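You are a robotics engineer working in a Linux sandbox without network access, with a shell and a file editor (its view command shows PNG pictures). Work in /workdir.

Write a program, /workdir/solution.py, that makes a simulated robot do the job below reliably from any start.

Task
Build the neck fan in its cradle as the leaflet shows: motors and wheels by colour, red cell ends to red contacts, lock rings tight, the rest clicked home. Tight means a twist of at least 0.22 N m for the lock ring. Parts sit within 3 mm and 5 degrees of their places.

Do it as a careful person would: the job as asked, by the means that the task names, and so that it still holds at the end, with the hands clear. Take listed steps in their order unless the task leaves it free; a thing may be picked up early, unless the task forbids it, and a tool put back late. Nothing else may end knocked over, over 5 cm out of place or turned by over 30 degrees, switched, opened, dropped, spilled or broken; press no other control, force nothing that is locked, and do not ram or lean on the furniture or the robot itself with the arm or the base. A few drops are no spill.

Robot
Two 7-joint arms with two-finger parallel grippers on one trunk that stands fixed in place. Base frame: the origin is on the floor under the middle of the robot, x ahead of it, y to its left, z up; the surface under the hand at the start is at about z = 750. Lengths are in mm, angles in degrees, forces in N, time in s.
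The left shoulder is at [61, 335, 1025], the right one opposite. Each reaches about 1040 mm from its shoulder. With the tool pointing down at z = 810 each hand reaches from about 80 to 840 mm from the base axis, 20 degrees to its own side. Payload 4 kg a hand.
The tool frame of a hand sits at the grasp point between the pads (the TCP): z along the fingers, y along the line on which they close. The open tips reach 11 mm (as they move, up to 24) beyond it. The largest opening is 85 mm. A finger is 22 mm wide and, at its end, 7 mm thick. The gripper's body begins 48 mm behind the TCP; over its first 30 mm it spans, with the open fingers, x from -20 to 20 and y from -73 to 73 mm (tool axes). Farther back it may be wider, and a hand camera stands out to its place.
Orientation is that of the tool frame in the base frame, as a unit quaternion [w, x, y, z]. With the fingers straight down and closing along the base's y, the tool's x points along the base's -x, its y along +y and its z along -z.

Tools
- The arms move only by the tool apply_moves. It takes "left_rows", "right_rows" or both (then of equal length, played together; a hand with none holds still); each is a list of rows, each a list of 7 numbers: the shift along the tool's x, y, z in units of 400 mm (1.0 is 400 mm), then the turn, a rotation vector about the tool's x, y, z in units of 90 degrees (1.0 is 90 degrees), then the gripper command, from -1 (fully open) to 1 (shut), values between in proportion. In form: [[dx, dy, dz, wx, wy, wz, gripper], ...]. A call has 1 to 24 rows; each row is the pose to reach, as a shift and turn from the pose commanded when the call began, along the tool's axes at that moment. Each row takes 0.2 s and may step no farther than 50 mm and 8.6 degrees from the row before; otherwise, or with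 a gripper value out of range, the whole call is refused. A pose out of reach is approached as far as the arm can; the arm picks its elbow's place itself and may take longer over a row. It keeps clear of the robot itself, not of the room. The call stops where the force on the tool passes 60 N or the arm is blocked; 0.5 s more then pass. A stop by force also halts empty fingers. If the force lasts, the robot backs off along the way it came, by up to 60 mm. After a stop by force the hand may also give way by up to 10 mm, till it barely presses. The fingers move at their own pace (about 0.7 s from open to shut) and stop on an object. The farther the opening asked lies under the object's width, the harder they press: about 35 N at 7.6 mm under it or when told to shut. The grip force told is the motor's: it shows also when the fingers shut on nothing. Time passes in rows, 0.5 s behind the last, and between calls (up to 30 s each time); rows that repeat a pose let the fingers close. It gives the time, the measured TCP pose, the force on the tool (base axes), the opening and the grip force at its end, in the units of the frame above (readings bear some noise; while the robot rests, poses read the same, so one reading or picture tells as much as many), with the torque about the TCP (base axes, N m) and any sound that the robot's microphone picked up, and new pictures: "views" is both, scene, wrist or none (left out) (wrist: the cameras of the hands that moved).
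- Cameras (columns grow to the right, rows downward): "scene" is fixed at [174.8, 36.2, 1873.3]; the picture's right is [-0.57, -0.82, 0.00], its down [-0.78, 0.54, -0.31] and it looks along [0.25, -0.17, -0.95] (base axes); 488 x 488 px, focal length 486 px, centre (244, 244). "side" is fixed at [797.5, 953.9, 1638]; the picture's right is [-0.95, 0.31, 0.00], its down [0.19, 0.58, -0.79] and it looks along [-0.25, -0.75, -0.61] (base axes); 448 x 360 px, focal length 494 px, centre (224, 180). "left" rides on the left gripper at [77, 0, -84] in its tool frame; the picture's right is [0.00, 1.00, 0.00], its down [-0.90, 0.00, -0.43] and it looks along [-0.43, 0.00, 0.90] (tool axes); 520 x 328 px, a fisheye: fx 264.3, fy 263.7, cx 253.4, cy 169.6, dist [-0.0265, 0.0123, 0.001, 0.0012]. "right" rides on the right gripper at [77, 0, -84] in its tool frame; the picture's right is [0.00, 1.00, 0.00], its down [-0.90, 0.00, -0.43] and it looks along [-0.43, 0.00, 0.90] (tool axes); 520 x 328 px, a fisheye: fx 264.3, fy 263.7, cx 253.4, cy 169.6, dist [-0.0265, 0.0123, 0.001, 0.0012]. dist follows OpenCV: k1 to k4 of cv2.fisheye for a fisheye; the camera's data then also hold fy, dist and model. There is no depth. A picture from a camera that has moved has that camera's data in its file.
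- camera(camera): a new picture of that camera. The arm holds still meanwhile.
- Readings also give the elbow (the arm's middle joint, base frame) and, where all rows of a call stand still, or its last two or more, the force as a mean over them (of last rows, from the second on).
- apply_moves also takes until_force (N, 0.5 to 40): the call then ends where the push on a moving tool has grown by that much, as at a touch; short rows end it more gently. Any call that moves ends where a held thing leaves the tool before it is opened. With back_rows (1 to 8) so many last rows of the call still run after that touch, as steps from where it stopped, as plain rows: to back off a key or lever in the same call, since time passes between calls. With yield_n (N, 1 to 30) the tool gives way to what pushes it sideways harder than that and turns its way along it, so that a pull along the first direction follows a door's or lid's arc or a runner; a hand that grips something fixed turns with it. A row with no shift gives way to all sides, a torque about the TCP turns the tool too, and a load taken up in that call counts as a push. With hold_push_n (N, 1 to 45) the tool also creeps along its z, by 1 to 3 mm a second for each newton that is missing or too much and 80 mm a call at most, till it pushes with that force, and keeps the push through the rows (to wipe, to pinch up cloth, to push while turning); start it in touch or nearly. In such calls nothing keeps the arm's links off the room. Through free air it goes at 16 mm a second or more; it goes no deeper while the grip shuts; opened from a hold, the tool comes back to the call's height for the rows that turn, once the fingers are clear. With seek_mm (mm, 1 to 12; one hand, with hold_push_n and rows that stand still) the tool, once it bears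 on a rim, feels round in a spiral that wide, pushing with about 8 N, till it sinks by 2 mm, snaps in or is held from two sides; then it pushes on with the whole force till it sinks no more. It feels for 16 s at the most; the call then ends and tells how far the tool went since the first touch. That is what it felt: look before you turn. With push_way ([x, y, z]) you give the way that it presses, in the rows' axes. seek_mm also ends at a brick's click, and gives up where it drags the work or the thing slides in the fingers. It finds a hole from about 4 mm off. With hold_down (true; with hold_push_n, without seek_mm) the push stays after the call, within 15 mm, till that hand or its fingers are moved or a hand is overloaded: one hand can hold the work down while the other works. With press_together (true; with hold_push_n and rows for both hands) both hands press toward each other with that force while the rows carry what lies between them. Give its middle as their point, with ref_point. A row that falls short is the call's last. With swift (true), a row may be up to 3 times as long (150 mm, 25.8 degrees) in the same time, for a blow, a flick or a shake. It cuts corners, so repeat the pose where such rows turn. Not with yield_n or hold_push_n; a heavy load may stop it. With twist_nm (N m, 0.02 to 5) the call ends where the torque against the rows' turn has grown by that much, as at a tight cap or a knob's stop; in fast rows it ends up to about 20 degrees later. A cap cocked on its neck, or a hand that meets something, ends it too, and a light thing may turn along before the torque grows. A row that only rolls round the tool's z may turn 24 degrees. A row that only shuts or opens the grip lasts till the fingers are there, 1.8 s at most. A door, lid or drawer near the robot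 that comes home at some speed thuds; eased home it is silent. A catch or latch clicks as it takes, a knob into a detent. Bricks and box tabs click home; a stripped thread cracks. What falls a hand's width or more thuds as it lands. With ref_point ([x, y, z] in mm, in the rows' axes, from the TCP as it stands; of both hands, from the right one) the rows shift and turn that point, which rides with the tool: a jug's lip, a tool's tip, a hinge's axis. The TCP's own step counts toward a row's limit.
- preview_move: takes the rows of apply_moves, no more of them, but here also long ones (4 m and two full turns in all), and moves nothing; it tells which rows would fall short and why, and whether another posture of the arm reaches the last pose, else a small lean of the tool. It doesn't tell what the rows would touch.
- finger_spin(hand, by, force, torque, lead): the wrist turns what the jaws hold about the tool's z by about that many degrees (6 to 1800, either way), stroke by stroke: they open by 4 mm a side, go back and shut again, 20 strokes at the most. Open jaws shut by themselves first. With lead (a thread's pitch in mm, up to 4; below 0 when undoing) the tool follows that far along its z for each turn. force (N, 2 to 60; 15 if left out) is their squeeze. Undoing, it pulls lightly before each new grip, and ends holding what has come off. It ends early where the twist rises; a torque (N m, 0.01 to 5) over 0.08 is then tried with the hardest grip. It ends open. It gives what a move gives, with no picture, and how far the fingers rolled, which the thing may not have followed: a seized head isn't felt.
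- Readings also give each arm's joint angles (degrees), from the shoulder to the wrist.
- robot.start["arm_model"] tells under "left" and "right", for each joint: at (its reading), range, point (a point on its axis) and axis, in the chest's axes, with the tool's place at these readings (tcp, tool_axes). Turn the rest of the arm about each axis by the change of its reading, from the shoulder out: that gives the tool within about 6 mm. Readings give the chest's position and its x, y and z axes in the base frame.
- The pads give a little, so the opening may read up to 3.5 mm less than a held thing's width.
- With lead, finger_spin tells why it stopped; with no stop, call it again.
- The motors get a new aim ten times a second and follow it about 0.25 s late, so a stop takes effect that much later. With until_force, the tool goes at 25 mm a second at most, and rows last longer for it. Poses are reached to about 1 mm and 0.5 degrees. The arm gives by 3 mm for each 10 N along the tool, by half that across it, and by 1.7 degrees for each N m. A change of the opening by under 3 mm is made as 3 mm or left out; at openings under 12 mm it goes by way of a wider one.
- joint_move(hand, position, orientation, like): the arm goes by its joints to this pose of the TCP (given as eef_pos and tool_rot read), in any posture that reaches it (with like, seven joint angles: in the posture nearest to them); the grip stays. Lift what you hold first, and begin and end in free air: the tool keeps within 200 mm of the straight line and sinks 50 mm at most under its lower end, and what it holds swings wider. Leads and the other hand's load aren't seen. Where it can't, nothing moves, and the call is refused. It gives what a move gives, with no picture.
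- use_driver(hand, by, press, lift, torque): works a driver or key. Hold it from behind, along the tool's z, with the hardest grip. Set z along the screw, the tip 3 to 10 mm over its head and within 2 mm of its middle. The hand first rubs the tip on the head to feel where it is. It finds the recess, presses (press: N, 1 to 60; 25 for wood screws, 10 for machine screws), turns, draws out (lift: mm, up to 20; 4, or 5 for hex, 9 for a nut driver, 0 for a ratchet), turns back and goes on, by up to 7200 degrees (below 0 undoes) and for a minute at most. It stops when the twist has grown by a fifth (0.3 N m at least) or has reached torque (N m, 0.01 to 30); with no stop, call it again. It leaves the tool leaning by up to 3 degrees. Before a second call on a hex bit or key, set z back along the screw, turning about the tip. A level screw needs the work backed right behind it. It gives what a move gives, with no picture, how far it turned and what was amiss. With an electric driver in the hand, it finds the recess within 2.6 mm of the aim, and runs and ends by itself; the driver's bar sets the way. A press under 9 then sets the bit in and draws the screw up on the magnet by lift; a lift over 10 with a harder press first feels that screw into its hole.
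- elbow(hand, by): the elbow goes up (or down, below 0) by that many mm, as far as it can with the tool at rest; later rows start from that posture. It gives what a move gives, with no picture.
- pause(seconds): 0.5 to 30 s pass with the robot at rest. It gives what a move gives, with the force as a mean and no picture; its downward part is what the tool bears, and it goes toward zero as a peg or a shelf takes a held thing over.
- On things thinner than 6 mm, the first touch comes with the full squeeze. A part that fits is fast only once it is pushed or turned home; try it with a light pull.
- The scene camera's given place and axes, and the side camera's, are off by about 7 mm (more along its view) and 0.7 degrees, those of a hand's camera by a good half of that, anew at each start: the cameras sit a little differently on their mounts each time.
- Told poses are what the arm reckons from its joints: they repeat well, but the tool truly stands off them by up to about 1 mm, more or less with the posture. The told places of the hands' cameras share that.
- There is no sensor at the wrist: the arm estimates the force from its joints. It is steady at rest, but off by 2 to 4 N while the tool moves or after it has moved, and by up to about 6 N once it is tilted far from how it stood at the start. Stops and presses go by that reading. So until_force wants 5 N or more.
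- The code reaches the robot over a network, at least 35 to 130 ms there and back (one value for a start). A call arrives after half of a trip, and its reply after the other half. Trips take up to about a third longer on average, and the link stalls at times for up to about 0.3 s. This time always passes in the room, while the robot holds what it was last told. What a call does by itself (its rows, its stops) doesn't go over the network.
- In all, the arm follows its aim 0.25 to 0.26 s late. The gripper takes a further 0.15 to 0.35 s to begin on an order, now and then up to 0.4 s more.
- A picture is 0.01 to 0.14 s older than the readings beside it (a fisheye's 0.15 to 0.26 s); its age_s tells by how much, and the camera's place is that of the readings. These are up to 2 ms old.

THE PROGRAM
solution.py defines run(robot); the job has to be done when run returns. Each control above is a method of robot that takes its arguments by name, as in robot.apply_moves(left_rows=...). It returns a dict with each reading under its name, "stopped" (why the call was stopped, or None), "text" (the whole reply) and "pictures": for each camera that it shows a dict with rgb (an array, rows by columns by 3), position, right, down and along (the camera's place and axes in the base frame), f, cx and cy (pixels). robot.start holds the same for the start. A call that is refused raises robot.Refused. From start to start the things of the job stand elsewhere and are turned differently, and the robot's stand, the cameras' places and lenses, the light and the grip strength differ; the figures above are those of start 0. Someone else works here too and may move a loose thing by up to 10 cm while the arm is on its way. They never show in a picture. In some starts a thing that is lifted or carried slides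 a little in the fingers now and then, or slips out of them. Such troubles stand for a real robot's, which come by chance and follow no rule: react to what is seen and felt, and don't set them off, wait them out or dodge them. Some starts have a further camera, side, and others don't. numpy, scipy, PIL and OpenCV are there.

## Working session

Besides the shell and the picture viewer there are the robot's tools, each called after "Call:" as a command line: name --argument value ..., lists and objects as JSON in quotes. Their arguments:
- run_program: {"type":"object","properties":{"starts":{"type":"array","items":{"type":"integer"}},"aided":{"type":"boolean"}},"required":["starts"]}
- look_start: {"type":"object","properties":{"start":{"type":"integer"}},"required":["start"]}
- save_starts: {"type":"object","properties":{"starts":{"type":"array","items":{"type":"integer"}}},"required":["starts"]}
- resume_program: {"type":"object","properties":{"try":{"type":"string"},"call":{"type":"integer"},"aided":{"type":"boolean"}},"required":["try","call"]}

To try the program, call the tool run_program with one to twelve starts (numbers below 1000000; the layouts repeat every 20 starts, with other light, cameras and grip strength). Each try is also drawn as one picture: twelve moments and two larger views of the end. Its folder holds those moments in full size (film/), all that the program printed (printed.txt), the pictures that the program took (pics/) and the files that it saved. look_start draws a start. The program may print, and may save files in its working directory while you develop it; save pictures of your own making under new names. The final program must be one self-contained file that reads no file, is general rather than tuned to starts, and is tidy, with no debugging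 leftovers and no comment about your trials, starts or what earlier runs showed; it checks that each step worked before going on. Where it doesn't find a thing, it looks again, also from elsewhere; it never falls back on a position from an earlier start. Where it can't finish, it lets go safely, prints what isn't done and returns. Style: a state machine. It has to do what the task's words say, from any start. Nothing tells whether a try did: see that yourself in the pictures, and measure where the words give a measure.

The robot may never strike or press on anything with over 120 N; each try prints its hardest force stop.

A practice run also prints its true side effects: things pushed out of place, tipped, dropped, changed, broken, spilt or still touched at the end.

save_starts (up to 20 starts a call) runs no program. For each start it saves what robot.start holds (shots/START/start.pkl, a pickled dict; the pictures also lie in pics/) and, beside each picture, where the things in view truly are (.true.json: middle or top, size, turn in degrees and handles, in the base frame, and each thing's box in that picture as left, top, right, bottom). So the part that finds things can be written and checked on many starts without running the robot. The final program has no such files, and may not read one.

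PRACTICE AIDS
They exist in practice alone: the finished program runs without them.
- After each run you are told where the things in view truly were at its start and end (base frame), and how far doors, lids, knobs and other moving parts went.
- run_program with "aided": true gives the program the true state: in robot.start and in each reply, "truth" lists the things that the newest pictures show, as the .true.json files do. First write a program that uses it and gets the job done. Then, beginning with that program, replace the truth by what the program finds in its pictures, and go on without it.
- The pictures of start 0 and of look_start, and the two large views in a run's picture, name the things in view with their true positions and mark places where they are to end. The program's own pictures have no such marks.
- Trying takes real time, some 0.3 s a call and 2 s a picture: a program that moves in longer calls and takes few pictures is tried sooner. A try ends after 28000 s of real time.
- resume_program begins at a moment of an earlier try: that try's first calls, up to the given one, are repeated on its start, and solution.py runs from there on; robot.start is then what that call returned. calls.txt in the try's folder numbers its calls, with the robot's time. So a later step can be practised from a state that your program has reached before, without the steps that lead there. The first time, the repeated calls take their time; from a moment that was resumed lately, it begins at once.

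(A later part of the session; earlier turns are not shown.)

Call:
run_program --starts '[20,21,22,24,30,33,35,37,38]' --aided true

```text
start 20: the program ran to its end; ended at 2421 s after 1577 calls; force stops 0; side effects: none; picture: runs/029_start20/film.png
truly, at the start (base frame, mm): intake grille middle [389.0, -331.0, 759.0], turned 127.0 degrees; intake grille middle [647.0, 219.0, 759.0], turned -109.0 degrees; red motor middle [344.0, -202.0, 761.0], turned 113.0 degrees; blue motor middle [373.0, -39.0, 761.0], turned 66.0 degrees; red blower wheel middle [364.0, -470.0, 761.0], turned -49.0 degrees; blue blower wheel middle [527.0, 72.0, 761.0], turned 113.0 degrees; lock ring middle [683.0, -420.0, 758.0], turned -35.0 degrees; lock ring middle [536.0, 309.0, 758.0], turned 178.0 degrees; battery cell middle [646.0, -317.0, 763.0], turned -77.0 degrees; battery cell middle [695.0, 37.0, 759.0], turned 110.0 degrees; arm cover middle [536.0, -444.0, 759.0], turned 88.0 degrees; arm cover middle [427.0, 176.0, 759.0], turned -108.0 degrees; switch board middle [345.0, 361.0, 764.0], turned 148.0 degrees; switch cover middle [386.0, -594.0, 759.0], turned 139.0 degrees; cell rest middle [645.0, 59.0, 754.0], turned 23.0 degrees; neck band middle [550.0, -129.0, 772.0], turned 0.0 degrees
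truly, at the end (base frame, mm): intake grille middle [618.0, -224.0, 792.0], turned -177.0 degrees; intake grille middle [482.0, -224.0, 792.0], turned -157.0 degrees; red motor middle [482.0, -225.0, 780.0], turned 148.0 degrees; blue motor middle [618.0, -225.0, 780.0], turned 65.0 degrees; red blower wheel middle [482.0, -225.0, 786.0], turned 26.0 degrees; blue blower wheel middle [618.0, -225.0, 786.0], turned 110.0 degrees; lock ring middle [618.0, -225.0, 787.0], turned -178.0 degrees; lock ring middle [482.0, -225.0, 787.0], turned 154.0 degrees; battery cell middle [482.0, -141.0, 773.0], turned -180.0 degrees; battery cell middle [618.0, -141.0, 772.0], turned -179.0 degrees; arm cover middle [618.0, -141.0, 776.0], turned 180.0 degrees; arm cover middle [482.0, -141.0, 776.0], turned 180.0 degrees; switch board middle [550.0, -21.0, 780.0], turned 0.0 degrees; switch cover middle [550.0, -21.0, 781.0], turned -180.0 degrees; cell rest middle [646.0, -317.0, 754.0], turned 13.0 degrees
The neck fan is built.

start 21: the program ran to its end; ended at 1752 s after 1142 calls; force stops 0; side effects: none; picture: runs/029_start21/film.png
truly, at the start (base frame, mm): intake grille middle [500.0, -384.0, 759.0], turned 12.0 degrees; intake grille middle [403.0, 369.0, 759.0], turned 142.0 degrees; red motor middle [348.0, -21.0, 761.0], turned 77.0 degrees; blue motor middle [336.0, 174.0, 761.0], turned -169.0 degrees; red blower wheel middle [327.0, -223.0, 761.0], turned 40.0 degrees; blue blower wheel middle [387.0, 211.0, 761.0], turned -84.0 degrees; lock ring middle [583.0, -339.0, 758.0], turned -82.0 degrees; lock ring middle [660.0, 342.0, 758.0], turned 30.0 degrees; battery cell middle [492.0, -138.0, 759.0], turned 108.0 degrees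; battery cell middle [564.0, 216.0, 763.0], turned -89.0 degrees; arm cover middle [562.0, -242.0, 759.0], turned -83.0 degrees; arm cover middle [507.0, 397.0, 759.0], turned -3.0 degrees; switch board middle [263.0, 153.0, 764.0], turned -170.0 degrees; switch cover middle [733.0, -220.0, 759.0], turned 120.0 degrees; cell rest middle [560.0, -165.0, 754.0], turned 0.0 degrees; cell rest middle [524.0, 220.0, 754.0], turned -8.0 degrees
truly, at the end (base frame, mm): intake grille middle [617.0, -75.0, 792.0], turned 87.0 degrees; intake grille middle [482.0, -74.0, 792.0], turned 145.0 degrees; red motor middle [482.0, -74.0, 780.0], turned 77.0 degrees; blue motor middle [618.0, -75.0, 780.0], turned -154.0 degrees; red blower wheel middle [482.0, -74.0, 786.0], turned -38.0 degrees; blue blower wheel middle [618.0, -75.0, 786.0], turned -145.0 degrees; lock ring middle [618.0, -75.0, 787.0], turned -19.0 degrees; lock ring middle [482.0, -74.0, 787.0], turned 18.0 degrees; battery cell middle [491.0, -133.0, 759.0], turned 108.0 degrees; battery cell middle [618.0, 9.0, 773.0], turned 0.0 degrees; arm cover middle [562.0, -242.0, 759.0], turned -83.0 degrees; arm cover middle [507.0, 397.0, 759.0], turned -3.0 degrees; switch board middle [263.0, 153.0, 764.0], turned -170.0 degrees; switch cover middle [733.0, -220.0, 759.0], turned 120.0 degrees; cell rest middle [560.0, -165.0, 754.0], turned 0.0 degrees; cell rest middle [524.0, 220.0, 754.0], turned -8.0 degrees
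Not done: cell (red side), arm cover (red side), arm cover (blue side), switch board (nape), switch cover (nape)

start 22: the program ran to its end; ended at 1504 s after 1038 calls; force stops 0; side effects: none; picture: runs/029_start22/film.png
truly, at the start (base frame, mm): intake grille middle [585.0, -379.0, 759.0], turned -20.0 degrees; intake grille middle [774.0, 272.0, 759.0], turned 125.0 degrees; red motor middle [331.0, 8.0, 761.0], turned -52.0 degrees; blue motor middle [657.0, 172.0, 761.0], turned 79.0 degrees; red blower wheel middle [318.0, -92.0, 761.0], turned 39.0 degrees; blue blower wheel middle [413.0, 336.0, 761.0], turned 147.0 degrees; lock ring middle [500.0, -286.0, 758.0], turned -15.0 degrees; lock ring middle [642.0, 400.0, 758.0], turned -79.0 degrees; battery cell middle [545.0, -171.0, 763.0], turned -91.0 degrees; battery cell middle [600.0, 252.0, 759.0], turned -143.0 degrees; arm cover middle [387.0, -471.0, 759.0], turned 58.0 degrees; arm cover middle [363.0, 88.0, 759.0], turned 173.0 degrees; switch board middle [361.0, 196.0, 764.0], turned 40.0 degrees; switch cover middle [360.0, -317.0, 759.0], turned 95.0 degrees; cell rest middle [560.0, 215.0, 754.0], turned 0.0 degrees; neck band middle [550.0, 21.0, 772.0], turned 0.0 degrees
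truly, at the end (base frame, mm): intake grille middle [618.0, -74.0, 792.0], turned 74.0 degrees; intake grille middle [482.0, -76.0, 792.0], turned 106.0 degrees; red motor middle [482.0, -75.0, 780.0], turned -52.0 degrees; blue motor middle [618.0, -75.0, 780.0], turned -9.0 degrees; red blower wheel middle [482.0, -75.0, 786.0], turned 40.0 degrees; blue blower wheel middle [618.0, -75.0, 786.0], turned 132.0 degrees; lock ring middle [618.0, -75.0, 787.0], turned 54.0 degrees; lock ring middle [482.0, -75.0, 787.0], turned -92.0 degrees; battery cell middle [482.0, 9.0, 772.0], turned 0.0 degrees; battery cell middle [618.0, 9.0, 772.0], turned 0.0 degrees; arm cover middle [618.0, 9.0, 776.0], turned 0.0 degrees; arm cover middle [482.0, 9.0, 776.0], turned -180.0 degrees; switch board middle [549.0, 129.0, 780.0], turned 0.0 degrees; switch cover middle [549.0, 129.0, 781.0], turned -180.0 degrees; cell rest middle [545.0, -171.0, 754.0], turned -1.0 degrees; cell rest middle [560.0, 215.0, 754.0], turned 0.0 degrees
The neck fan is built.

start 24: the program ran to its end; ended at 780 s after 543 calls; force stops 0; side effects: none; picture: runs/029_start24/film.png
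truly, at the start (base frame, mm): intake grille middle [332.0, -283.0, 759.0], turned 144.0 degrees; intake grille middle [352.0, 13.0, 759.0], turned 127.0 degrees; red motor middle [411.0, -54.0, 761.0], turned -29.0 degrees; blue motor middle [387.0, 135.0, 761.0], turned 42.0 degrees; red blower wheel middle [552.0, -316.0, 761.0], turned -157.0 degrees; blue blower wheel middle [426.0, 225.0, 761.0], turned -45.0 degrees; lock ring middle [672.0, -445.0, 758.0], turned -151.0 degrees; lock ring middle [553.0, 373.0, 758.0], turned 162.0 degrees; battery cell middle [535.0, -186.0, 759.0], turned 96.0 degrees; battery cell middle [581.0, 163.0, 761.0], turned 49.0 degrees; arm cover middle [653.0, -317.0, 759.0], turned -79.0 degrees; arm cover middle [704.0, 330.0, 759.0], turned -127.0 degrees; switch board middle [407.0, 463.0, 764.0], turned 99.0 degrees; switch cover middle [388.0, -149.0, 759.0], turned -40.0 degrees; cell rest middle [560.0, -215.0, 754.0], turned 0.0 degrees; cell rest middle [532.0, 203.0, 754.0], turned -14.0 degrees
truly, at the end (base frame, mm): intake grille middle [482.0, -125.0, 792.0], turned 174.0 degrees; intake grille middle [618.0, -125.0, 792.0], turned 158.0 degrees; blue motor middle [618.0, -125.0, 780.0], turned 59.0 degrees; red blower wheel middle [482.0, -125.0, 786.0], turned -112.0 degrees; blue blower wheel middle [618.0, -125.0, 786.0], turned -29.0 degrees; lock ring middle [618.0, -125.0, 787.0], turned -70.0 degrees; lock ring middle [482.0, -125.0, 787.0], turned 151.0 degrees; battery cell middle [482.0, -41.0, 772.0], turned 0.0 degrees; battery cell middle [618.0, -41.0, 772.0], turned 1.0 degrees; arm cover middle [618.0, -41.0, 776.0], turned 0.0 degrees; arm cover middle [482.0, -41.0, 776.0], turned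 -180.0 degrees; switch board middle [549.0, 79.0, 780.0], turned 0.0 degrees; switch cover middle [549.0, 79.0, 781.0], turned -180.0 degrees; cell rest middle [560.0, -215.0, 754.0], turned 0.0 degrees; cell rest middle [532.0, 204.0, 754.0], turned -14.0 degrees
The neck fan is built.

start 30: the program ran to its end; ended at 1386 s after 912 calls; force stops 0; side effects: none; picture: runs/029_start30/film.png
truly, at the start (base frame, mm): intake grille middle [565.0, -330.0, 759.0], turned -40.0 degrees; intake grille middle [537.0, 251.0, 759.0], turned 106.0 degrees; red motor middle [400.0, -140.0, 761.0], turned 92.0 degrees; blue motor middle [448.0, 187.0, 761.0], turned -134.0 degrees; red blower wheel middle [441.0, -214.0, 761.0], turned -127.0 degrees; blue blower wheel middle [345.0, 111.0, 761.0], turned 147.0 degrees; lock ring middle [727.0, -383.0, 758.0], turned -168.0 degrees; lock ring middle [629.0, 261.0, 758.0], turned 36.0 degrees; battery cell middle [531.0, -211.0, 763.0], turned -90.0 degrees; battery cell middle [640.0, 139.0, 759.0], turned 137.0 degrees; arm cover middle [318.0, -226.0, 759.0], turned -39.0 degrees; arm cover middle [406.0, 397.0, 759.0], turned -103.0 degrees; switch board middle [537.0, 408.0, 764.0], turned -94.0 degrees; switch cover middle [408.0, -529.0, 759.0], turned 77.0 degrees; cell rest middle [560.0, 165.0, 754.0], turned 0.0 degrees; cell rest middle [531.0, -211.0, 754.0], turned 0.0 degrees
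truly, at the end (base frame, mm): intake grille middle [565.0, -330.0, 759.0], turned -40.0 degrees; intake grille middle [537.0, 251.0, 759.0], turned 106.0 degrees; red motor middle [482.0, -125.0, 780.0], turned 106.0 degrees; blue motor middle [502.0, 22.0, 767.0], turned 162.0 degrees; red blower wheel middle [441.0, -214.0, 761.0], turned -127.0 degrees; blue blower wheel middle [345.0, 111.0, 761.0], turned 147.0 degrees; lock ring middle [727.0, -383.0, 758.0], turned -168.0 degrees; lock ring middle [629.0, 261.0, 758.0], turned 36.0 degrees; battery cell middle [531.0, -211.0, 763.0], turned -90.0 degrees; battery cell middle [640.0, 139.0, 759.0], turned 137.0 degrees; arm cover middle [318.0, -226.0, 759.0], turned -39.0 degrees; arm cover middle [406.0, 397.0, 759.0], turned -103.0 degrees; switch board middle [537.0, 408.0, 764.0], turned -94.0 degrees; switch cover middle [408.0, -529.0, 759.0], turned 77.0 degrees; cell rest middle [531.0, -211.0, 754.0], turned 0.0 degrees; cell rest middle [560.0, 165.0, 754.0], turned 0.0 degrees
Not done: blue motor (blue side), red wheel (red side), blue wheel (blue side), intake grille (red side), intake grille (blue side), lock ring (red side), lock ring (blue side), cell (red side), cell (blue side), arm cover (red side), arm cover (blue side), switch board (nape), switch cover (nape)

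start 33: the program ran to its end; ended at 2043 s after 1369 calls; force stops 0; side effects: none; picture: runs/029_start33/film.png
truly, at the start (base frame, mm): intake grille middle [381.0, -318.0, 759.0], turned 141.0 degrees; intake grille middle [300.0, 146.0, 759.0], turned -89.0 degrees; red motor middle [401.0, -222.0, 761.0], turned -66.0 degrees; blue motor middle [366.0, 21.0, 761.0], turned -124.0 degrees; red blower wheel middle [368.0, -119.0, 761.0], turned -88.0 degrees; blue blower wheel middle [418.0, 167.0, 761.0], turned 43.0 degrees; lock ring middle [590.0, -357.0, 758.0], turned -74.0 degrees; lock ring middle [601.0, 275.0, 758.0], turned 102.0 degrees; battery cell middle [594.0, -217.0, 763.0], turned -169.0 degrees; battery cell middle [655.0, 172.0, 759.0], turned 22.0 degrees; arm cover middle [661.0, -233.0, 759.0], turned 170.0 degrees; arm cover middle [546.0, 420.0, 759.0], turned -111.0 degrees; switch board middle [390.0, 429.0, 764.0], turned -131.0 degrees; switch cover middle [439.0, -431.0, 759.0], turned 133.0 degrees; cell rest middle [560.0, 165.0, 754.0], turned 0.0 degrees; cell rest middle [560.0, -215.0, 754.0], turned 0.0 degrees
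truly, at the end (base frame, mm): intake grille middle [481.0, -124.0, 792.0], turned -176.0 degrees; intake grille middle [618.0, -125.0, 792.0], turned -89.0 degrees; red motor middle [482.0, -125.0, 780.0], turned -70.0 degrees; blue motor middle [618.0, -125.0, 780.0], turned 53.0 degrees; red blower wheel middle [482.0, -125.0, 786.0], turned 66.0 degrees; blue blower wheel middle [618.0, -125.0, 786.0], turned 44.0 degrees; lock ring middle [618.0, -125.0, 787.0], turned -27.0 degrees; lock ring middle [482.0, -125.0, 787.0], turned 89.0 degrees; battery cell middle [482.0, -41.0, 772.0], turned 0.0 degrees; battery cell middle [618.0, -41.0, 772.0], turned 0.0 degrees; arm cover middle [482.0, -41.0, 776.0], turned 180.0 degrees; arm cover middle [618.0, -41.0, 776.0], turned 180.0 degrees; switch board middle [551.0, 79.0, 780.0], turned 180.0 degrees; switch cover middle [551.0, 79.0, 781.0], turned 180.0 degrees; cell rest middle [560.0, -217.0, 754.0], turned 0.0 degrees; cell rest middle [560.0, 165.0, 754.0], turned 0.0 degrees
The neck fan is built.

start 35: the program ran to its end; ended at 2204 s after 1386 calls; force stops 0; side effects: none; picture: runs/029_start35/film.png
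truly, at the start (base frame, mm): intake grille middle [555.0, -529.0, 759.0], turned -100.0 degrees; intake grille middle [280.0, 263.0, 759.0], turned 113.0 degrees; red motor middle [455.0, -182.0, 761.0], turned -144.0 degrees; blue motor middle [399.0, 116.0, 761.0], turned 67.0 degrees; red blower wheel middle [493.0, -285.0, 761.0], turned -39.0 degrees; blue blower wheel middle [452.0, 272.0, 761.0], turned -69.0 degrees; lock ring middle [726.0, -329.0, 758.0], turned -88.0 degrees; lock ring middle [539.0, 322.0, 758.0], turned 144.0 degrees; battery cell middle [656.0, -231.0, 759.0], turned -137.0 degrees; battery cell middle [512.0, 128.0, 759.0], turned -108.0 degrees; arm cover middle [325.0, -110.0, 759.0], turned -66.0 degrees; arm cover middle [616.0, 249.0, 759.0], turned 178.0 degrees; switch board middle [410.0, 483.0, 764.0], turned -161.0 degrees; switch cover middle [332.0, -271.0, 759.0], turned 71.0 degrees; cell rest middle [560.0, -215.0, 754.0], turned 0.0 degrees; cell rest middle [520.0, 168.0, 754.0], turned -2.0 degrees
truly, at the end (base frame, mm): intake grille middle [618.0, -125.0, 792.0], turned -77.0 degrees; intake grille middle [482.0, -125.0, 792.0], turned 141.0 degrees; red blower wheel middle [482.0, -125.0, 786.0], turned 6.0 degrees; blue blower wheel middle [618.0, -125.0, 786.0], turned -99.0 degrees; lock ring middle [618.0, -125.0, 787.0], turned -30.0 degrees; lock ring middle [482.0, -125.0, 787.0], turned 134.0 degrees; battery cell middle [618.0, -41.0, 772.0], turned 0.0 degrees; battery cell middle [482.0, -41.0, 772.0], turned 175.0 degrees; arm cover middle [527.0, -117.0, 777.0], turned 21.0 degrees; arm cover middle [616.0, 249.0, 759.0], turned 178.0 degrees; switch board middle [410.0, 483.0, 764.0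], turned -161.0 degrees; switch cover middle [332.0, -271.0, 759.0], turned 71.0 degrees; cell rest middle [560.0, -215.0, 754.0], turned 0.0 degrees; cell rest middle [520.0, 168.0, 754.0], turned -2.0 degrees
Not done: arm cover (red side), arm cover (blue side), switch board (nape), switch cover (nape)

start 37: the program ran to its end; ended at 855 s after 592 calls; force stops 0; side effects: none; picture: runs/029_start37/film.png
truly, at the start (base frame, mm): intake grille middle [678.0, -309.0, 759.0], turned 164.0 degrees; intake grille middle [507.0, 369.0, 759.0], turned -156.0 degrees; red motor middle [320.0, -197.0, 761.0], turned -101.0 degrees; blue motor middle [530.0, 197.0, 761.0], turned 154.0 degrees; red blower wheel middle [485.0, -321.0, 761.0], turned -14.0 degrees; blue blower wheel middle [371.0, 107.0, 761.0], turned -36.0 degrees; lock ring middle [627.0, -457.0, 758.0], turned 0.0 degrees; lock ring middle [540.0, 276.0, 758.0], turned -160.0 degrees; battery cell middle [565.0, -320.0, 759.0], turned -127.0 degrees; battery cell middle [550.0, 98.0, 759.0], turned -96.0 degrees; arm cover middle [291.0, -382.0, 759.0], turned 23.0 degrees; arm cover middle [648.0, 108.0, 759.0], turned 4.0 degrees; switch board middle [459.0, 170.0, 764.0], turned 37.0 degrees; switch cover middle [439.0, -491.0, 759.0], turned -11.0 degrees; cell rest middle [560.0, -265.0, 754.0], turned 0.0 degrees; neck band middle [550.0, -79.0, 772.0], turned 0.0 degrees
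truly, at the end (base frame, mm): intake grille middle [619.0, -174.0, 792.0], turned 159.0 degrees; intake grille middle [482.0, -175.0, 792.0], turned -171.0 degrees; red motor middle [482.0, -175.0, 780.0], turned -85.0 degrees; blue motor middle [618.0, -174.0, 780.0], turned -176.0 degrees; red blower wheel middle [482.0, -175.0, 786.0], turned 31.0 degrees; blue blower wheel middle [618.0, -174.0, 786.0], turned -22.0 degrees; lock ring middle [618.0, -174.0, 787.0], turned 76.0 degrees; lock ring middle [482.0, -175.0, 787.0], turned 176.0 degrees; battery cell middle [618.0, -90.0, 773.0], turned 0.0 degrees; battery cell middle [482.0, -91.0, 773.0], turned -180.0 degrees; arm cover middle [618.0, -90.0, 776.0], turned 0.0 degrees; arm cover middle [482.0, -91.0, 776.0], turned 0.0 degrees; switch board middle [550.0, 29.0, 780.0], turned 0.0 degrees; switch cover middle [550.0, 29.0, 781.0], turned 0.0 degrees; cell rest middle [560.0, -265.0, 754.0], turned 0.0 degrees; cell rest middle [569.0, 148.0, 754.0], turned -7.0 degrees
The neck fan is built.

start 38: the program ran to its end; ended at 2375 s after 1516 calls; force stops 0; side effects: none; picture: runs/029_start38/film.png
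truly, at the start (base frame, mm): intake grille middle [598.0, -464.0, 759.0], turned -175.0 degrees; intake grille middle [618.0, 543.0, 759.0], turned 85.0 degrees; red motor middle [461.0, -133.0, 761.0], turned -33.0 degrees; blue motor middle [532.0, 335.0, 761.0], turned -153.0 degrees; red blower wheel middle [360.0, -32.0, 761.0], turned 86.0 degrees; blue blower wheel middle [505.0, 389.0, 761.0], turned 18.0 degrees; lock ring middle [457.0, -245.0, 758.0], turned -72.0 degrees; lock ring middle [631.0, 367.0, 758.0], turned -105.0 degrees; battery cell middle [522.0, -88.0, 759.0], turned 118.0 degrees; battery cell middle [659.0, 266.0, 759.0], turned -128.0 degrees; arm cover middle [366.0, 113.0, 759.0], turned 151.0 degrees; arm cover middle [397.0, 445.0, 759.0], turned -69.0 degrees; switch board middle [661.0, 450.0, 764.0], turned 122.0 degrees; switch cover middle [369.0, -346.0, 759.0], turned -27.0 degrees; cell rest middle [560.0, 265.0, 754.0], turned 0.0 degrees; cell rest middle [560.0, -115.0, 754.0], turned 0.0 degrees
truly, at the end (base frame, mm): intake grille middle [617.0, -25.0, 792.0], turned -86.0 degrees; intake grille middle [481.0, -25.0, 792.0], turned 70.0 degrees; red motor middle [482.0, -25.0, 780.0], turned 14.0 degrees; blue motor middle [618.0, -25.0, 780.0], turned -144.0 degrees; red blower wheel middle [482.0, -25.0, 786.0], turned 90.0 degrees; blue blower wheel middle [618.0, -25.0, 786.0], turned -56.0 degrees; lock ring middle [618.0, -25.0, 787.0], turned -24.0 degrees; lock ring middle [482.0, -25.0, 787.0], turned -118.0 degrees; battery cell middle [482.0, 59.0, 772.0], turned -180.0 degrees; battery cell middle [618.0, 59.0, 772.0], turned 0.0 degrees; arm cover middle [482.0, 59.0, 776.0], turned 180.0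 degrees; arm cover middle [618.0, 59.0, 776.0], turned 180.0 degrees; switch board middle [650.0, 392.0, 759.0], turned 162.0 degrees; switch cover middle [369.0, -346.0, 759.0], turned -27.0 degrees; cell rest middle [560.0, -115.0, 754.0], turned 0.0 degrees; cell rest middle [560.0, 265.0, 754.0], turned 0.0 degrees
Not done: switch board (nape), switch cover (nape)
```

```bash
cd /workdir; ls; wc -l src/*.py; cat /tmp/mem.txt | tail -5; ls runs | tail -20
```

```text
G.pkl
G1.pkl
__pycache__
bak
band0.py
band1.py
build.sh
calls.py
cam0.py
col0.py
col1.py
dev.py
ex0.py
ex1.py
exp.py
fit0.py
gen.py
held.pkl
ident.pkl
lay.py
lib0.py
main.py
mos.py
optm.py
parts0.py
pics
res.sh
rp.py
runs
shots
solution.py
src
start0
summ.py
swiv.py
t_detect.py
t_held.py
t_ident.py
t_plan.py
tab.py
tr.sh
v
  183 src/a_geometry.py
  162 src/b_things.py
  288 src/c_vision.py
  164 src/d_arm.py
  237 src/e_plan.py
  560 src/f_machine.py
 1594 total
06:02:14 3984 357 3337 13 528 3627 0.01
06:02:34 3984 350 3514 13 358 3634 0.07
06:02:54 3984 353 3514 13 354 3630 0.05
06:03:14 3984 350 3537 13 334 3634 0.03
06:03:34 3984 350 3538 13 333 3634 0.02
022_start35
022_start36
022_start37
023_start35
024_start35
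025_start30
026_start23
027_start26
027_start32
027_start37
028_start32
029_start20
029_start21
029_start22
029_start24
029_start30
029_start33
029_start35
029_start37
029_start38
```

```bash
cd /workdir; cat src/a_geometry.py src/b_things.py
```

```text
"""Builds the neck fan in its cradle, in the order that the leaflet shows.

The hand cameras find the parts and the band by colour, and measure them by fitting
their edges. Touch and the sound of the clicks tell whether a part has gone home.
Lengths are in mm, angles in degrees and forces in N.
"""
import itertools
import math
import re
from dataclasses import dataclass, replace
from enum import Enum, auto

import cv2
import numpy as np
from scipy.spatial.transform import Rotation

TABLE_Z = 750.0
PLATE_Z = TABLE_Z + 8.0
REST_Z = TABLE_Z + 4.0
WORK_AREA = (170.0, 880.0, -700.0, 700.0)
UP = np.array([0.0, 0.0, 1.0])


# ---------------------------------------------------------------- geometry

def turn(x=0.0, y=0.0, z=0.0):
    """The rotation matrix of a rotation vector."""
    return Rotation.from_rotvec([x, y, z], degrees=True).as_matrix()


def rotation_vector(matrix):
    return Rotation.from_matrix(matrix).as_rotvec(degrees=True)


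def wrap(angle, period=360.0):
    return (angle + period / 2) % period - period / 2


def ramp(value, zero, one):
    return np.clip((value - zero) / (one - zero), 0.0, 1.0)


def distance(a, b):
    """The distance of two points as seen from above."""
    return math.hypot(a[0] - b[0], a[1] - b[1])


@dataclass(frozen=True, eq=False)
class Pose:
    at: np.ndarray
    axes: np.ndarray

    @staticmethod
    def of(x=0.0, y=0.0, z=0.0, yaw=0.0, pitch=0.0):
        return Pose(np.array([x, y, z], float), turn(z=yaw) @ turn(y=pitch))

    def __matmul__(self, other):
        return Pose(self(other.at), self.axes @ other.axes)

    def __call__(self, points):
        return np.asarray(points, float) @ self.axes.T + self.at

    def shifted(self, shift):
        return Pose(self.at + shift, self.axes)

    @property
    def inverse(self):
        return Pose(-self.axes.T @ self.at, self.axes.T)

    @property
    def yaw(self):
        return math.degrees(math.atan2(-self.axes[0, 1], self.axes[1, 1]))

    @property
    def pitch(self):
        return -math.degrees(math.asin(np.clip(self.axes[2, 0], -1, 1)))

    @property
    def tilt(self):
        return math.degrees(math.acos(np.clip(self.axes[2, 2], -1, 1)))


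def outline(size, spacing=2.5):
    """Points and tangents round a circle (size: radius) or a box (size: half sides)."""
    if np.isscalar(size):
        angles = np.linspace(0, 2 * np.pi, max(6, int(2 * np.pi * size / spacing)), endpoint=False)
        cos, sin = np.cos(angles), np.sin(angles)
        return size * np.column_stack([cos, sin]), np.column_stack([-sin, cos])
    corners = np.array([[-1, -1], [1, -1], [1, 1], [-1, 1]]) * size
    points, tangents = [], []
    for a, b in zip(corners, np.roll(corners, -1, axis=0)):
        length = np.linalg.norm(b - a)
        count = max(1, int(length / spacing))
        points.append(a + np.outer((np.arange(count) + 0.5) / count, b - a))
        tangents.append(np.tile((b - a) / length, (count, 1)))
    return np.vstack(points), np.vstack(tangents)


def at_height(points, z):
    return np.column_stack([points, np.full(len(points), z)])


def within(size, x, y, margin=0.0):
    if np.isscalar(size):
        return np.hypot(x, y) < size + margin
    return (np.abs(x) < size[0] + margin) & (np.abs(y) < size[1] + margin)


@dataclass(frozen=True)
class Solid:
    """An upright cylinder or box, hollow down to `floor` if it has a `bore`."""
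    size: object
    bottom: float
    top: float
    shows: str = "top"
    bore: object = None
    floor: float = -1.0
    x: float = 0.0
    y: float = 0.0

    def moved(self, x, y, z=0.0):
        return replace(self, x=self.x + x, y=self.y + y, bottom=self.bottom + z,
                       top=self.top + z, floor=self.floor + z)

    def contains(self, points, skin=0.25):
        x, y, z = points[..., 0] - self.x, points[..., 1] - self.y, points[..., 2]
        inside = within(self.size, x, y, -skin) & (z > self.bottom + skin) & (z < self.top - skin)
        if self.bore is not None:
            inside &= ~(within(self.bore, x, y, skin) & (z > self.floor - skin))
        return inside

    def height_at(self, points):
        x, y = points[..., 0] - self.x, points[..., 1] - self.y
        hollow = self.bore is not None and within(self.bore, x, y)
        return np.where(within(self.size, x, y), np.where(hollow, self.floor, self.top), -np.inf)

    def edges(self, eye):
        rims = {"top": (self.size, self.top), "foot": (self.size, self.bottom), "bore": (self.bore, self.top)}
        for name in self.shows.split():
            if name == "sides":
                heights = np.arange(self.bottom + 1.25, self.top, 2.5)
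                points = np.array([(*corner, z) for corner in self.corners(eye) for z in heights]).reshape(-1, 3)
                yield points + (self.x, self.y, 0), np.tile(UP, (len(points), 1))
            else:
                size, z = rims[name]
                points, tangents = outline(size)
                yield at_height(points + (self.x, self.y), z), at_height(tangents, 0.0)

    def corners(self, eye):
        """Where the upright edges stand; those of a cylinder are where the sight grazes it."""
        if not np.isscalar(self.size):
            return np.array([[-1, -1], [1, -1], [1, 1], [-1, 1]]) * self.size
        x, y = eye[0] - self.x, eye[1] - self.y
        if math.hypot(x, y) <= self.size:
            return []
        angles = math.atan2(y, x) + np.array([-1, 1]) * math.acos(self.size / math.hypot(x, y))
        return self.size * np.column_stack([np.cos(angles), np.sin(angles)])


class Body:
    """A thing made of solids, which stand in a frame of their own."""

    def __init__(self, *solids, frame=Pose.of()):
        self.solids, self.frame = solids, frame
        self.hull = frame(np.vstack([at_height(outline(solid.size)[0] + (solid.x, solid.y), z)
                                     for solid in solids for z in (solid.bottom, solid.top)]))
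        self.height = self.hull[:, 2].max()

    def edges(self, eye):
        """Points and tangents of the edges that can be seen from `eye`."""
        eye = self.frame.inverse(eye)
        points, tangents = map(np.vstack, zip(*(edge for solid in self.solids for edge in solid.edges(eye))))
        rays = (eye - points) / np.linalg.norm(eye - points, axis=1, keepdims=True)
        sight = points[:, None] + rays[:, None] * np.arange(0, 45, 0.8)[:, None]
        seen = ~np.any([solid.contains(sight).any(axis=1) for solid in self.solids], axis=0)
        return self.frame(points[seen]), tangents[seen] @ self.frame.axes.T


def finger_reach(opening):
    """How far the fingertips stand beyond the TCP."""
    return math.sqrt(57.5 ** 2 - (opening / 2 - 5.5) ** 2) - 33.0


# ---------------------------------------------------------------- the things

@dataclass(frozen=True, eq=False)
class Probe:
    """Points on or round a thing, of which at least `share` should show a colour."""
    colour: str
    z: float
    points: np.ndarray
    share: float = 1.0


def loop(size):
    return outline(size, spacing=7.0)[0]


def disc(radius):
    return np.vstack([[(0.0, 0.0)], loop(radius / 2), loop(radius)])


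def grid(xs, ys):
    return np.array(list(itertools.product(xs, ys)), float)


@dataclass(frozen=True, eq=False)
class Kind:
    """A sort of part. Its frame lies under its middle, with x along its length."""
    name: str
    colour: str
    body: Body
    probes: tuple
    width: float            # between the fingers
    grip_z: float           # of the fingertips over its foot
    rim: float              # how far over its seat it first meets something when it is off centre
    rests: float            # how far over its seat it stands before it is pushed or screwed home
    push: float = 0.0       # the most that its click may need; 0 if it has none
    period: float = 0.0     # the turn after which it looks the same; 0 if it is round
    play: float = 6.0       # by how much the fingers may open in the band
    feel_gap: float = 0.0   # the opening with which the fingertips bear on its top; None if they can't
    lies: tuple = ()        # roll and pitch of the ways in which it can come to lie, other than upright


def motor(colour):
    return Kind(f"{colour} motor", colour,
                Body(Solid(8.8, 0, 13, "top foot sides"), Solid(7.6, 13, 18.9, "top sides"), Solid(6.0, 18.9, 20.8)),
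                (Probe("grey", 20, disc(3), 0.6), Probe("not dark", 20, disc(3)), Probe(colour, 8, disc(10), 0.14),
                 Probe("not table", 13, disc(6)), Probe("table", 10, loop(20))),
                width=15.0, grip_z=14.0, rim=4.5, rests=1.2, push=28.0, play=5.5, lies=((0, 90), (0, 180)))


def wheel(colour):
    return Kind(f"{colour} wheel", colour,
                Body(Solid(20.5, 0, 9.7, "top foot bore", 17.8, 1.5), Solid(11.9, 0, 19.8), Solid(9.9, 19.8, 22),
                     Solid(9.2, 0, 1, "foot")),
                (Probe(colour, 21, disc(8)), Probe(colour, 10, loop(16)), Probe(f"not {colour}", 8, loop(27))),
                width=23.8, grip_z=12.0, rim=15.5, rests=1.2, push=28.0, play=7.0,
                lies=((0, 90), (0, 132), (0, 180)))


def cover(name, length, marks, push, feel_gap):
    return Kind(name, "grey",
                Body(Solid((length, 16.85), 4.7, 18.2, "top foot"), Solid((length - 2.4, 14.4), 4.7, 6, "foot"),
                     *(Solid((1, 12), 0, 4.7, "", x=side * (length - 4)) for side in (-1, 1))),
                (Probe("pale", 18, grid(np.linspace(6 - length, length - 6, 7), (-13, 13))),
                 Probe("pale", 18, grid((4 - length, length - 4), (-10, 0, 10))),
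                 Probe("not pale", 12, grid(np.linspace(6 - length, length - 6, 7), (-24, 24))),
                 Probe("not pale", 12, grid((-8 - length, length + 8), (-10, 0, 10))), marks),
                width=33.9, grip_z=9.0, rim=5.0, rests=1.2, push=push, period=180.0, play=10.0,
                feel_gap=feel_gap, lies=((0, 180), (90, 0)))


RED_MOTOR, BLUE_MOTOR = motor("red"), motor("blue")
RED_WHEEL, BLUE_WHEEL = wheel("red"), wheel("blue")
GRILLE = Kind("intake grille", "grey",
              Body(Solid(25.3, 3, 4), Solid(21.4, 0, 17.4, "top foot bore", 19.0, 17.0), Solid(6.4, 17, 17.4),
                   Solid(19.0, 0, 1, "foot")),
              (Probe("grey", 17, disc(13)), Probe("pale", 13, loop(19.5), 0.9),
               Probe("not grey", 9, loop(31))),
              width=42.8, grip_z=9.0, rim=4.0, rests=0.0, play=10.0, lies=((0, 106), (0, 180)))
RING = Kind("lock ring", "grey",
            Body(Solid(28.9, 0, 15.3, "top foot", 26.0), Solid(26.0, 0, 1, "foot", 26.0), Solid(27, 13, 15.3, "bore", 21.9)),
            (Probe("grey", 14, loop(25.4), 0.9), Probe("not grey", 6, disc(10)), Probe("not grey", 8, loop(37))),
            width=58.0, grip_z=5.0, rim=11.0, rests=3.5, play=10.0, feel_gap=48.0, lies=((0, 90), (0, 180)))
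CELL = Kind("cell", "lime",
            Body(Solid(9.1, -32.1, 22.6, "foot top sides"), Solid(9.1, 22.6, 31.1, "top sides"),
                 Solid(6.3, -32.1, 0, "foot"), frame=Pose.of(z=9.0, pitch=90.0)),
            (Probe("lime", 12, grid(np.linspace(-27, 17, 7), (-4, 4)), 0.9), Probe("red", 12, grid((28,), (-3, 3)), 0.8),
             Probe("not lime", 11, grid((-24, 0, 24), (-15, 15))), Probe("not lime", 11, grid((-39, 39), (-4, 4)))),
            width=18.0, grip_z=6.0, rim=15.5, rests=5.7, push=18.0, period=360.0, play=6.0)
ARM_COVER = cover("arm cover", 45.6, Probe("grey", 18, grid((-28, -14, 0, 14, 28), (0,))), 28.0, 0.0)
BOARD = Kind("switch board", "dark",
             Body(Solid((25.0, 11.1), 0, 2.6, "top foot"), Solid((8.7, 7.7), 2.6, 19.0), Solid(5.2, 19.0, 26.0)),
             (Probe("orange", 25, disc(3), 0.7), Probe("dark", 4, grid((-20, -14, 14, 20), (-5, 0, 5)), 0.8),
              Probe("not dark", 4, grid((-20, -12, 12, 20), (-17, 17)))),
             width=16.0, grip_z=11.5, rim=10.5, rests=1.2, push=24.0, period=180.0, play=8.0, feel_gap=None,
             lies=((0, 132), (110, 0)))
SWITCH_COVER = cover("switch cover", 33.8, Probe("not pale", 18, disc(2), 0.6), 32.0, 20.0)
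KINDS = (RED_MOTOR, BLUE_MOTOR, RED_WHEEL, BLUE_WHEEL, GRILLE, RING, CELL, ARM_COVER, BOARD, SWITCH_COVER)

# The band's frame lies on the cradle's plate, with y from the pods to the nape.
RED_X, BLUE_X, POD_Y, TRAY_Y, NAPE_Y = -68.0, 68.0, -95.7, -11.9, 108.0
PLATE = Solid((107.0, 136.2), -8, 0, y=1.1)
CRADLE = [PLATE, Solid((14.8, 3.7), 0, 9.6, "top foot", y=129.5)] + [
    block.moved(x, 0) for x in (RED_X, BLUE_X) for block in (
        Solid((8.2, 24.9), 0, 9.5, "top foot", x=-25.7, y=-6.9),
        Solid((8.2, 24.9), 0, 9.5, "top foot", x=25.7, y=-6.9),
        Solid((3.7, 8.9), 0, 9.6, "top foot", x=-33.2, y=POD_Y),
        Solid((3.7, 8.9), 0, 9.6, "top foot", x=33.2, y=POD_Y),
        Solid((8.9, 3.7), 0, 9.6, "top foot", y=POD_Y - 33.2))]
BAND = [Solid((33.8, 16.8), 0, 18.4, "top foot bore", (25.3, 11.3), 5, y=NAPE_Y)] + [
    solid.moved(x, 0) for x in (RED_X, BLUE_X) for solid in (
        Solid(13.1, 3, 15.0, "top bore", 9.0, 3, y=POD_Y),
        Solid(28.8, 0, 19.2, "top foot", 22.8, 3, y=POD_Y),
        Solid(23.3, 19.2, 27.6, "bore", 22.8, y=POD_Y),
        Solid((16.8, 45.5), 0, 13.3, "top foot bore", (14.3, 42.9), 3, y=TRAY_Y),
        Solid((8.3, 1.35), 3, 19.8, y=-46.7),
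        Solid((8.2, 1.35), 3, 19.6, y=22.9),
        Solid((8.1, 3.9), 0, 13.3, y=-62.4))]
BAND_PROBES = (
    Probe("blue", 16, np.vstack([loop(25) + (x, POD_Y) for x in (RED_X, BLUE_X)]), 0.7),
    Probe("blue", 12, np.vstack([grid((RED_X, BLUE_X), (-30, -12, 6)), grid((-25, 0, 25), (NAPE_Y,))]), 0.7),
    Probe("pale", 0, np.vstack([grid((-25, 25), (-120, -90, -50, 0, 40)), grid((-92, 92), (90, 122))])),
    Probe("not pale", 0, np.vstack([grid((-116, 116), (-100, 0, 100)), grid((-80, 0, 80), (-146, 148))])))


@dataclass(frozen=True, eq=False)
class Seat:
    """Where a part belongs, in the band's frame."""
    kind: Kind
    where: str
    pose: Pose

    def __str__(self):
        return f"{self.kind.name} ({self.where})"

    @property
    def solids(self):
        """What the seated part adds to the band; a part that lies across it counts as a plain box."""
        body = self.kind.body
        if self.pose.yaw:
            length, width = body.hull[:, :2].max(axis=0)
            return [Solid((width, length), 0, body.height, "" if self.kind is CELL else "top").moved(*self.pose.at)]
        return [solid.moved(*self.pose.at) for solid in body.solids]


def pair(red_kind, blue_kind, y, z, yaw=0.0):
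    return (Seat(red_kind, "red side", Pose.of(RED_X, y, z, yaw)),
            Seat(blue_kind, "blue side", Pose.of(BLUE_X, y, z, yaw)))


# The steps of the leaflet. A cell's red end is its +x end, and the red contacts lie toward the pods.
STEPS = (
    pair(RED_MOTOR, BLUE_MOTOR, POD_Y, 11.0),
    pair(RED_WHEEL, BLUE_WHEEL, POD_Y, 17.0),
    pair(GRILLE, GRILLE, POD_Y, 25.0),
    pair(RING, RING, POD_Y, 21.3),
    pair(CELL, CELL, TRAY_Y, 5.0, yaw=-90.0),
    pair(ARM_COVER, ARM_COVER, TRAY_Y, 9.0, yaw=90.0),
    (Seat(BOARD, "nape", Pose.of(0, NAPE_Y, 8.0)),),
    (Seat(SWITCH_COVER, "nape", Pose.of(0, NAPE_Y, 14.0)),),
)
```

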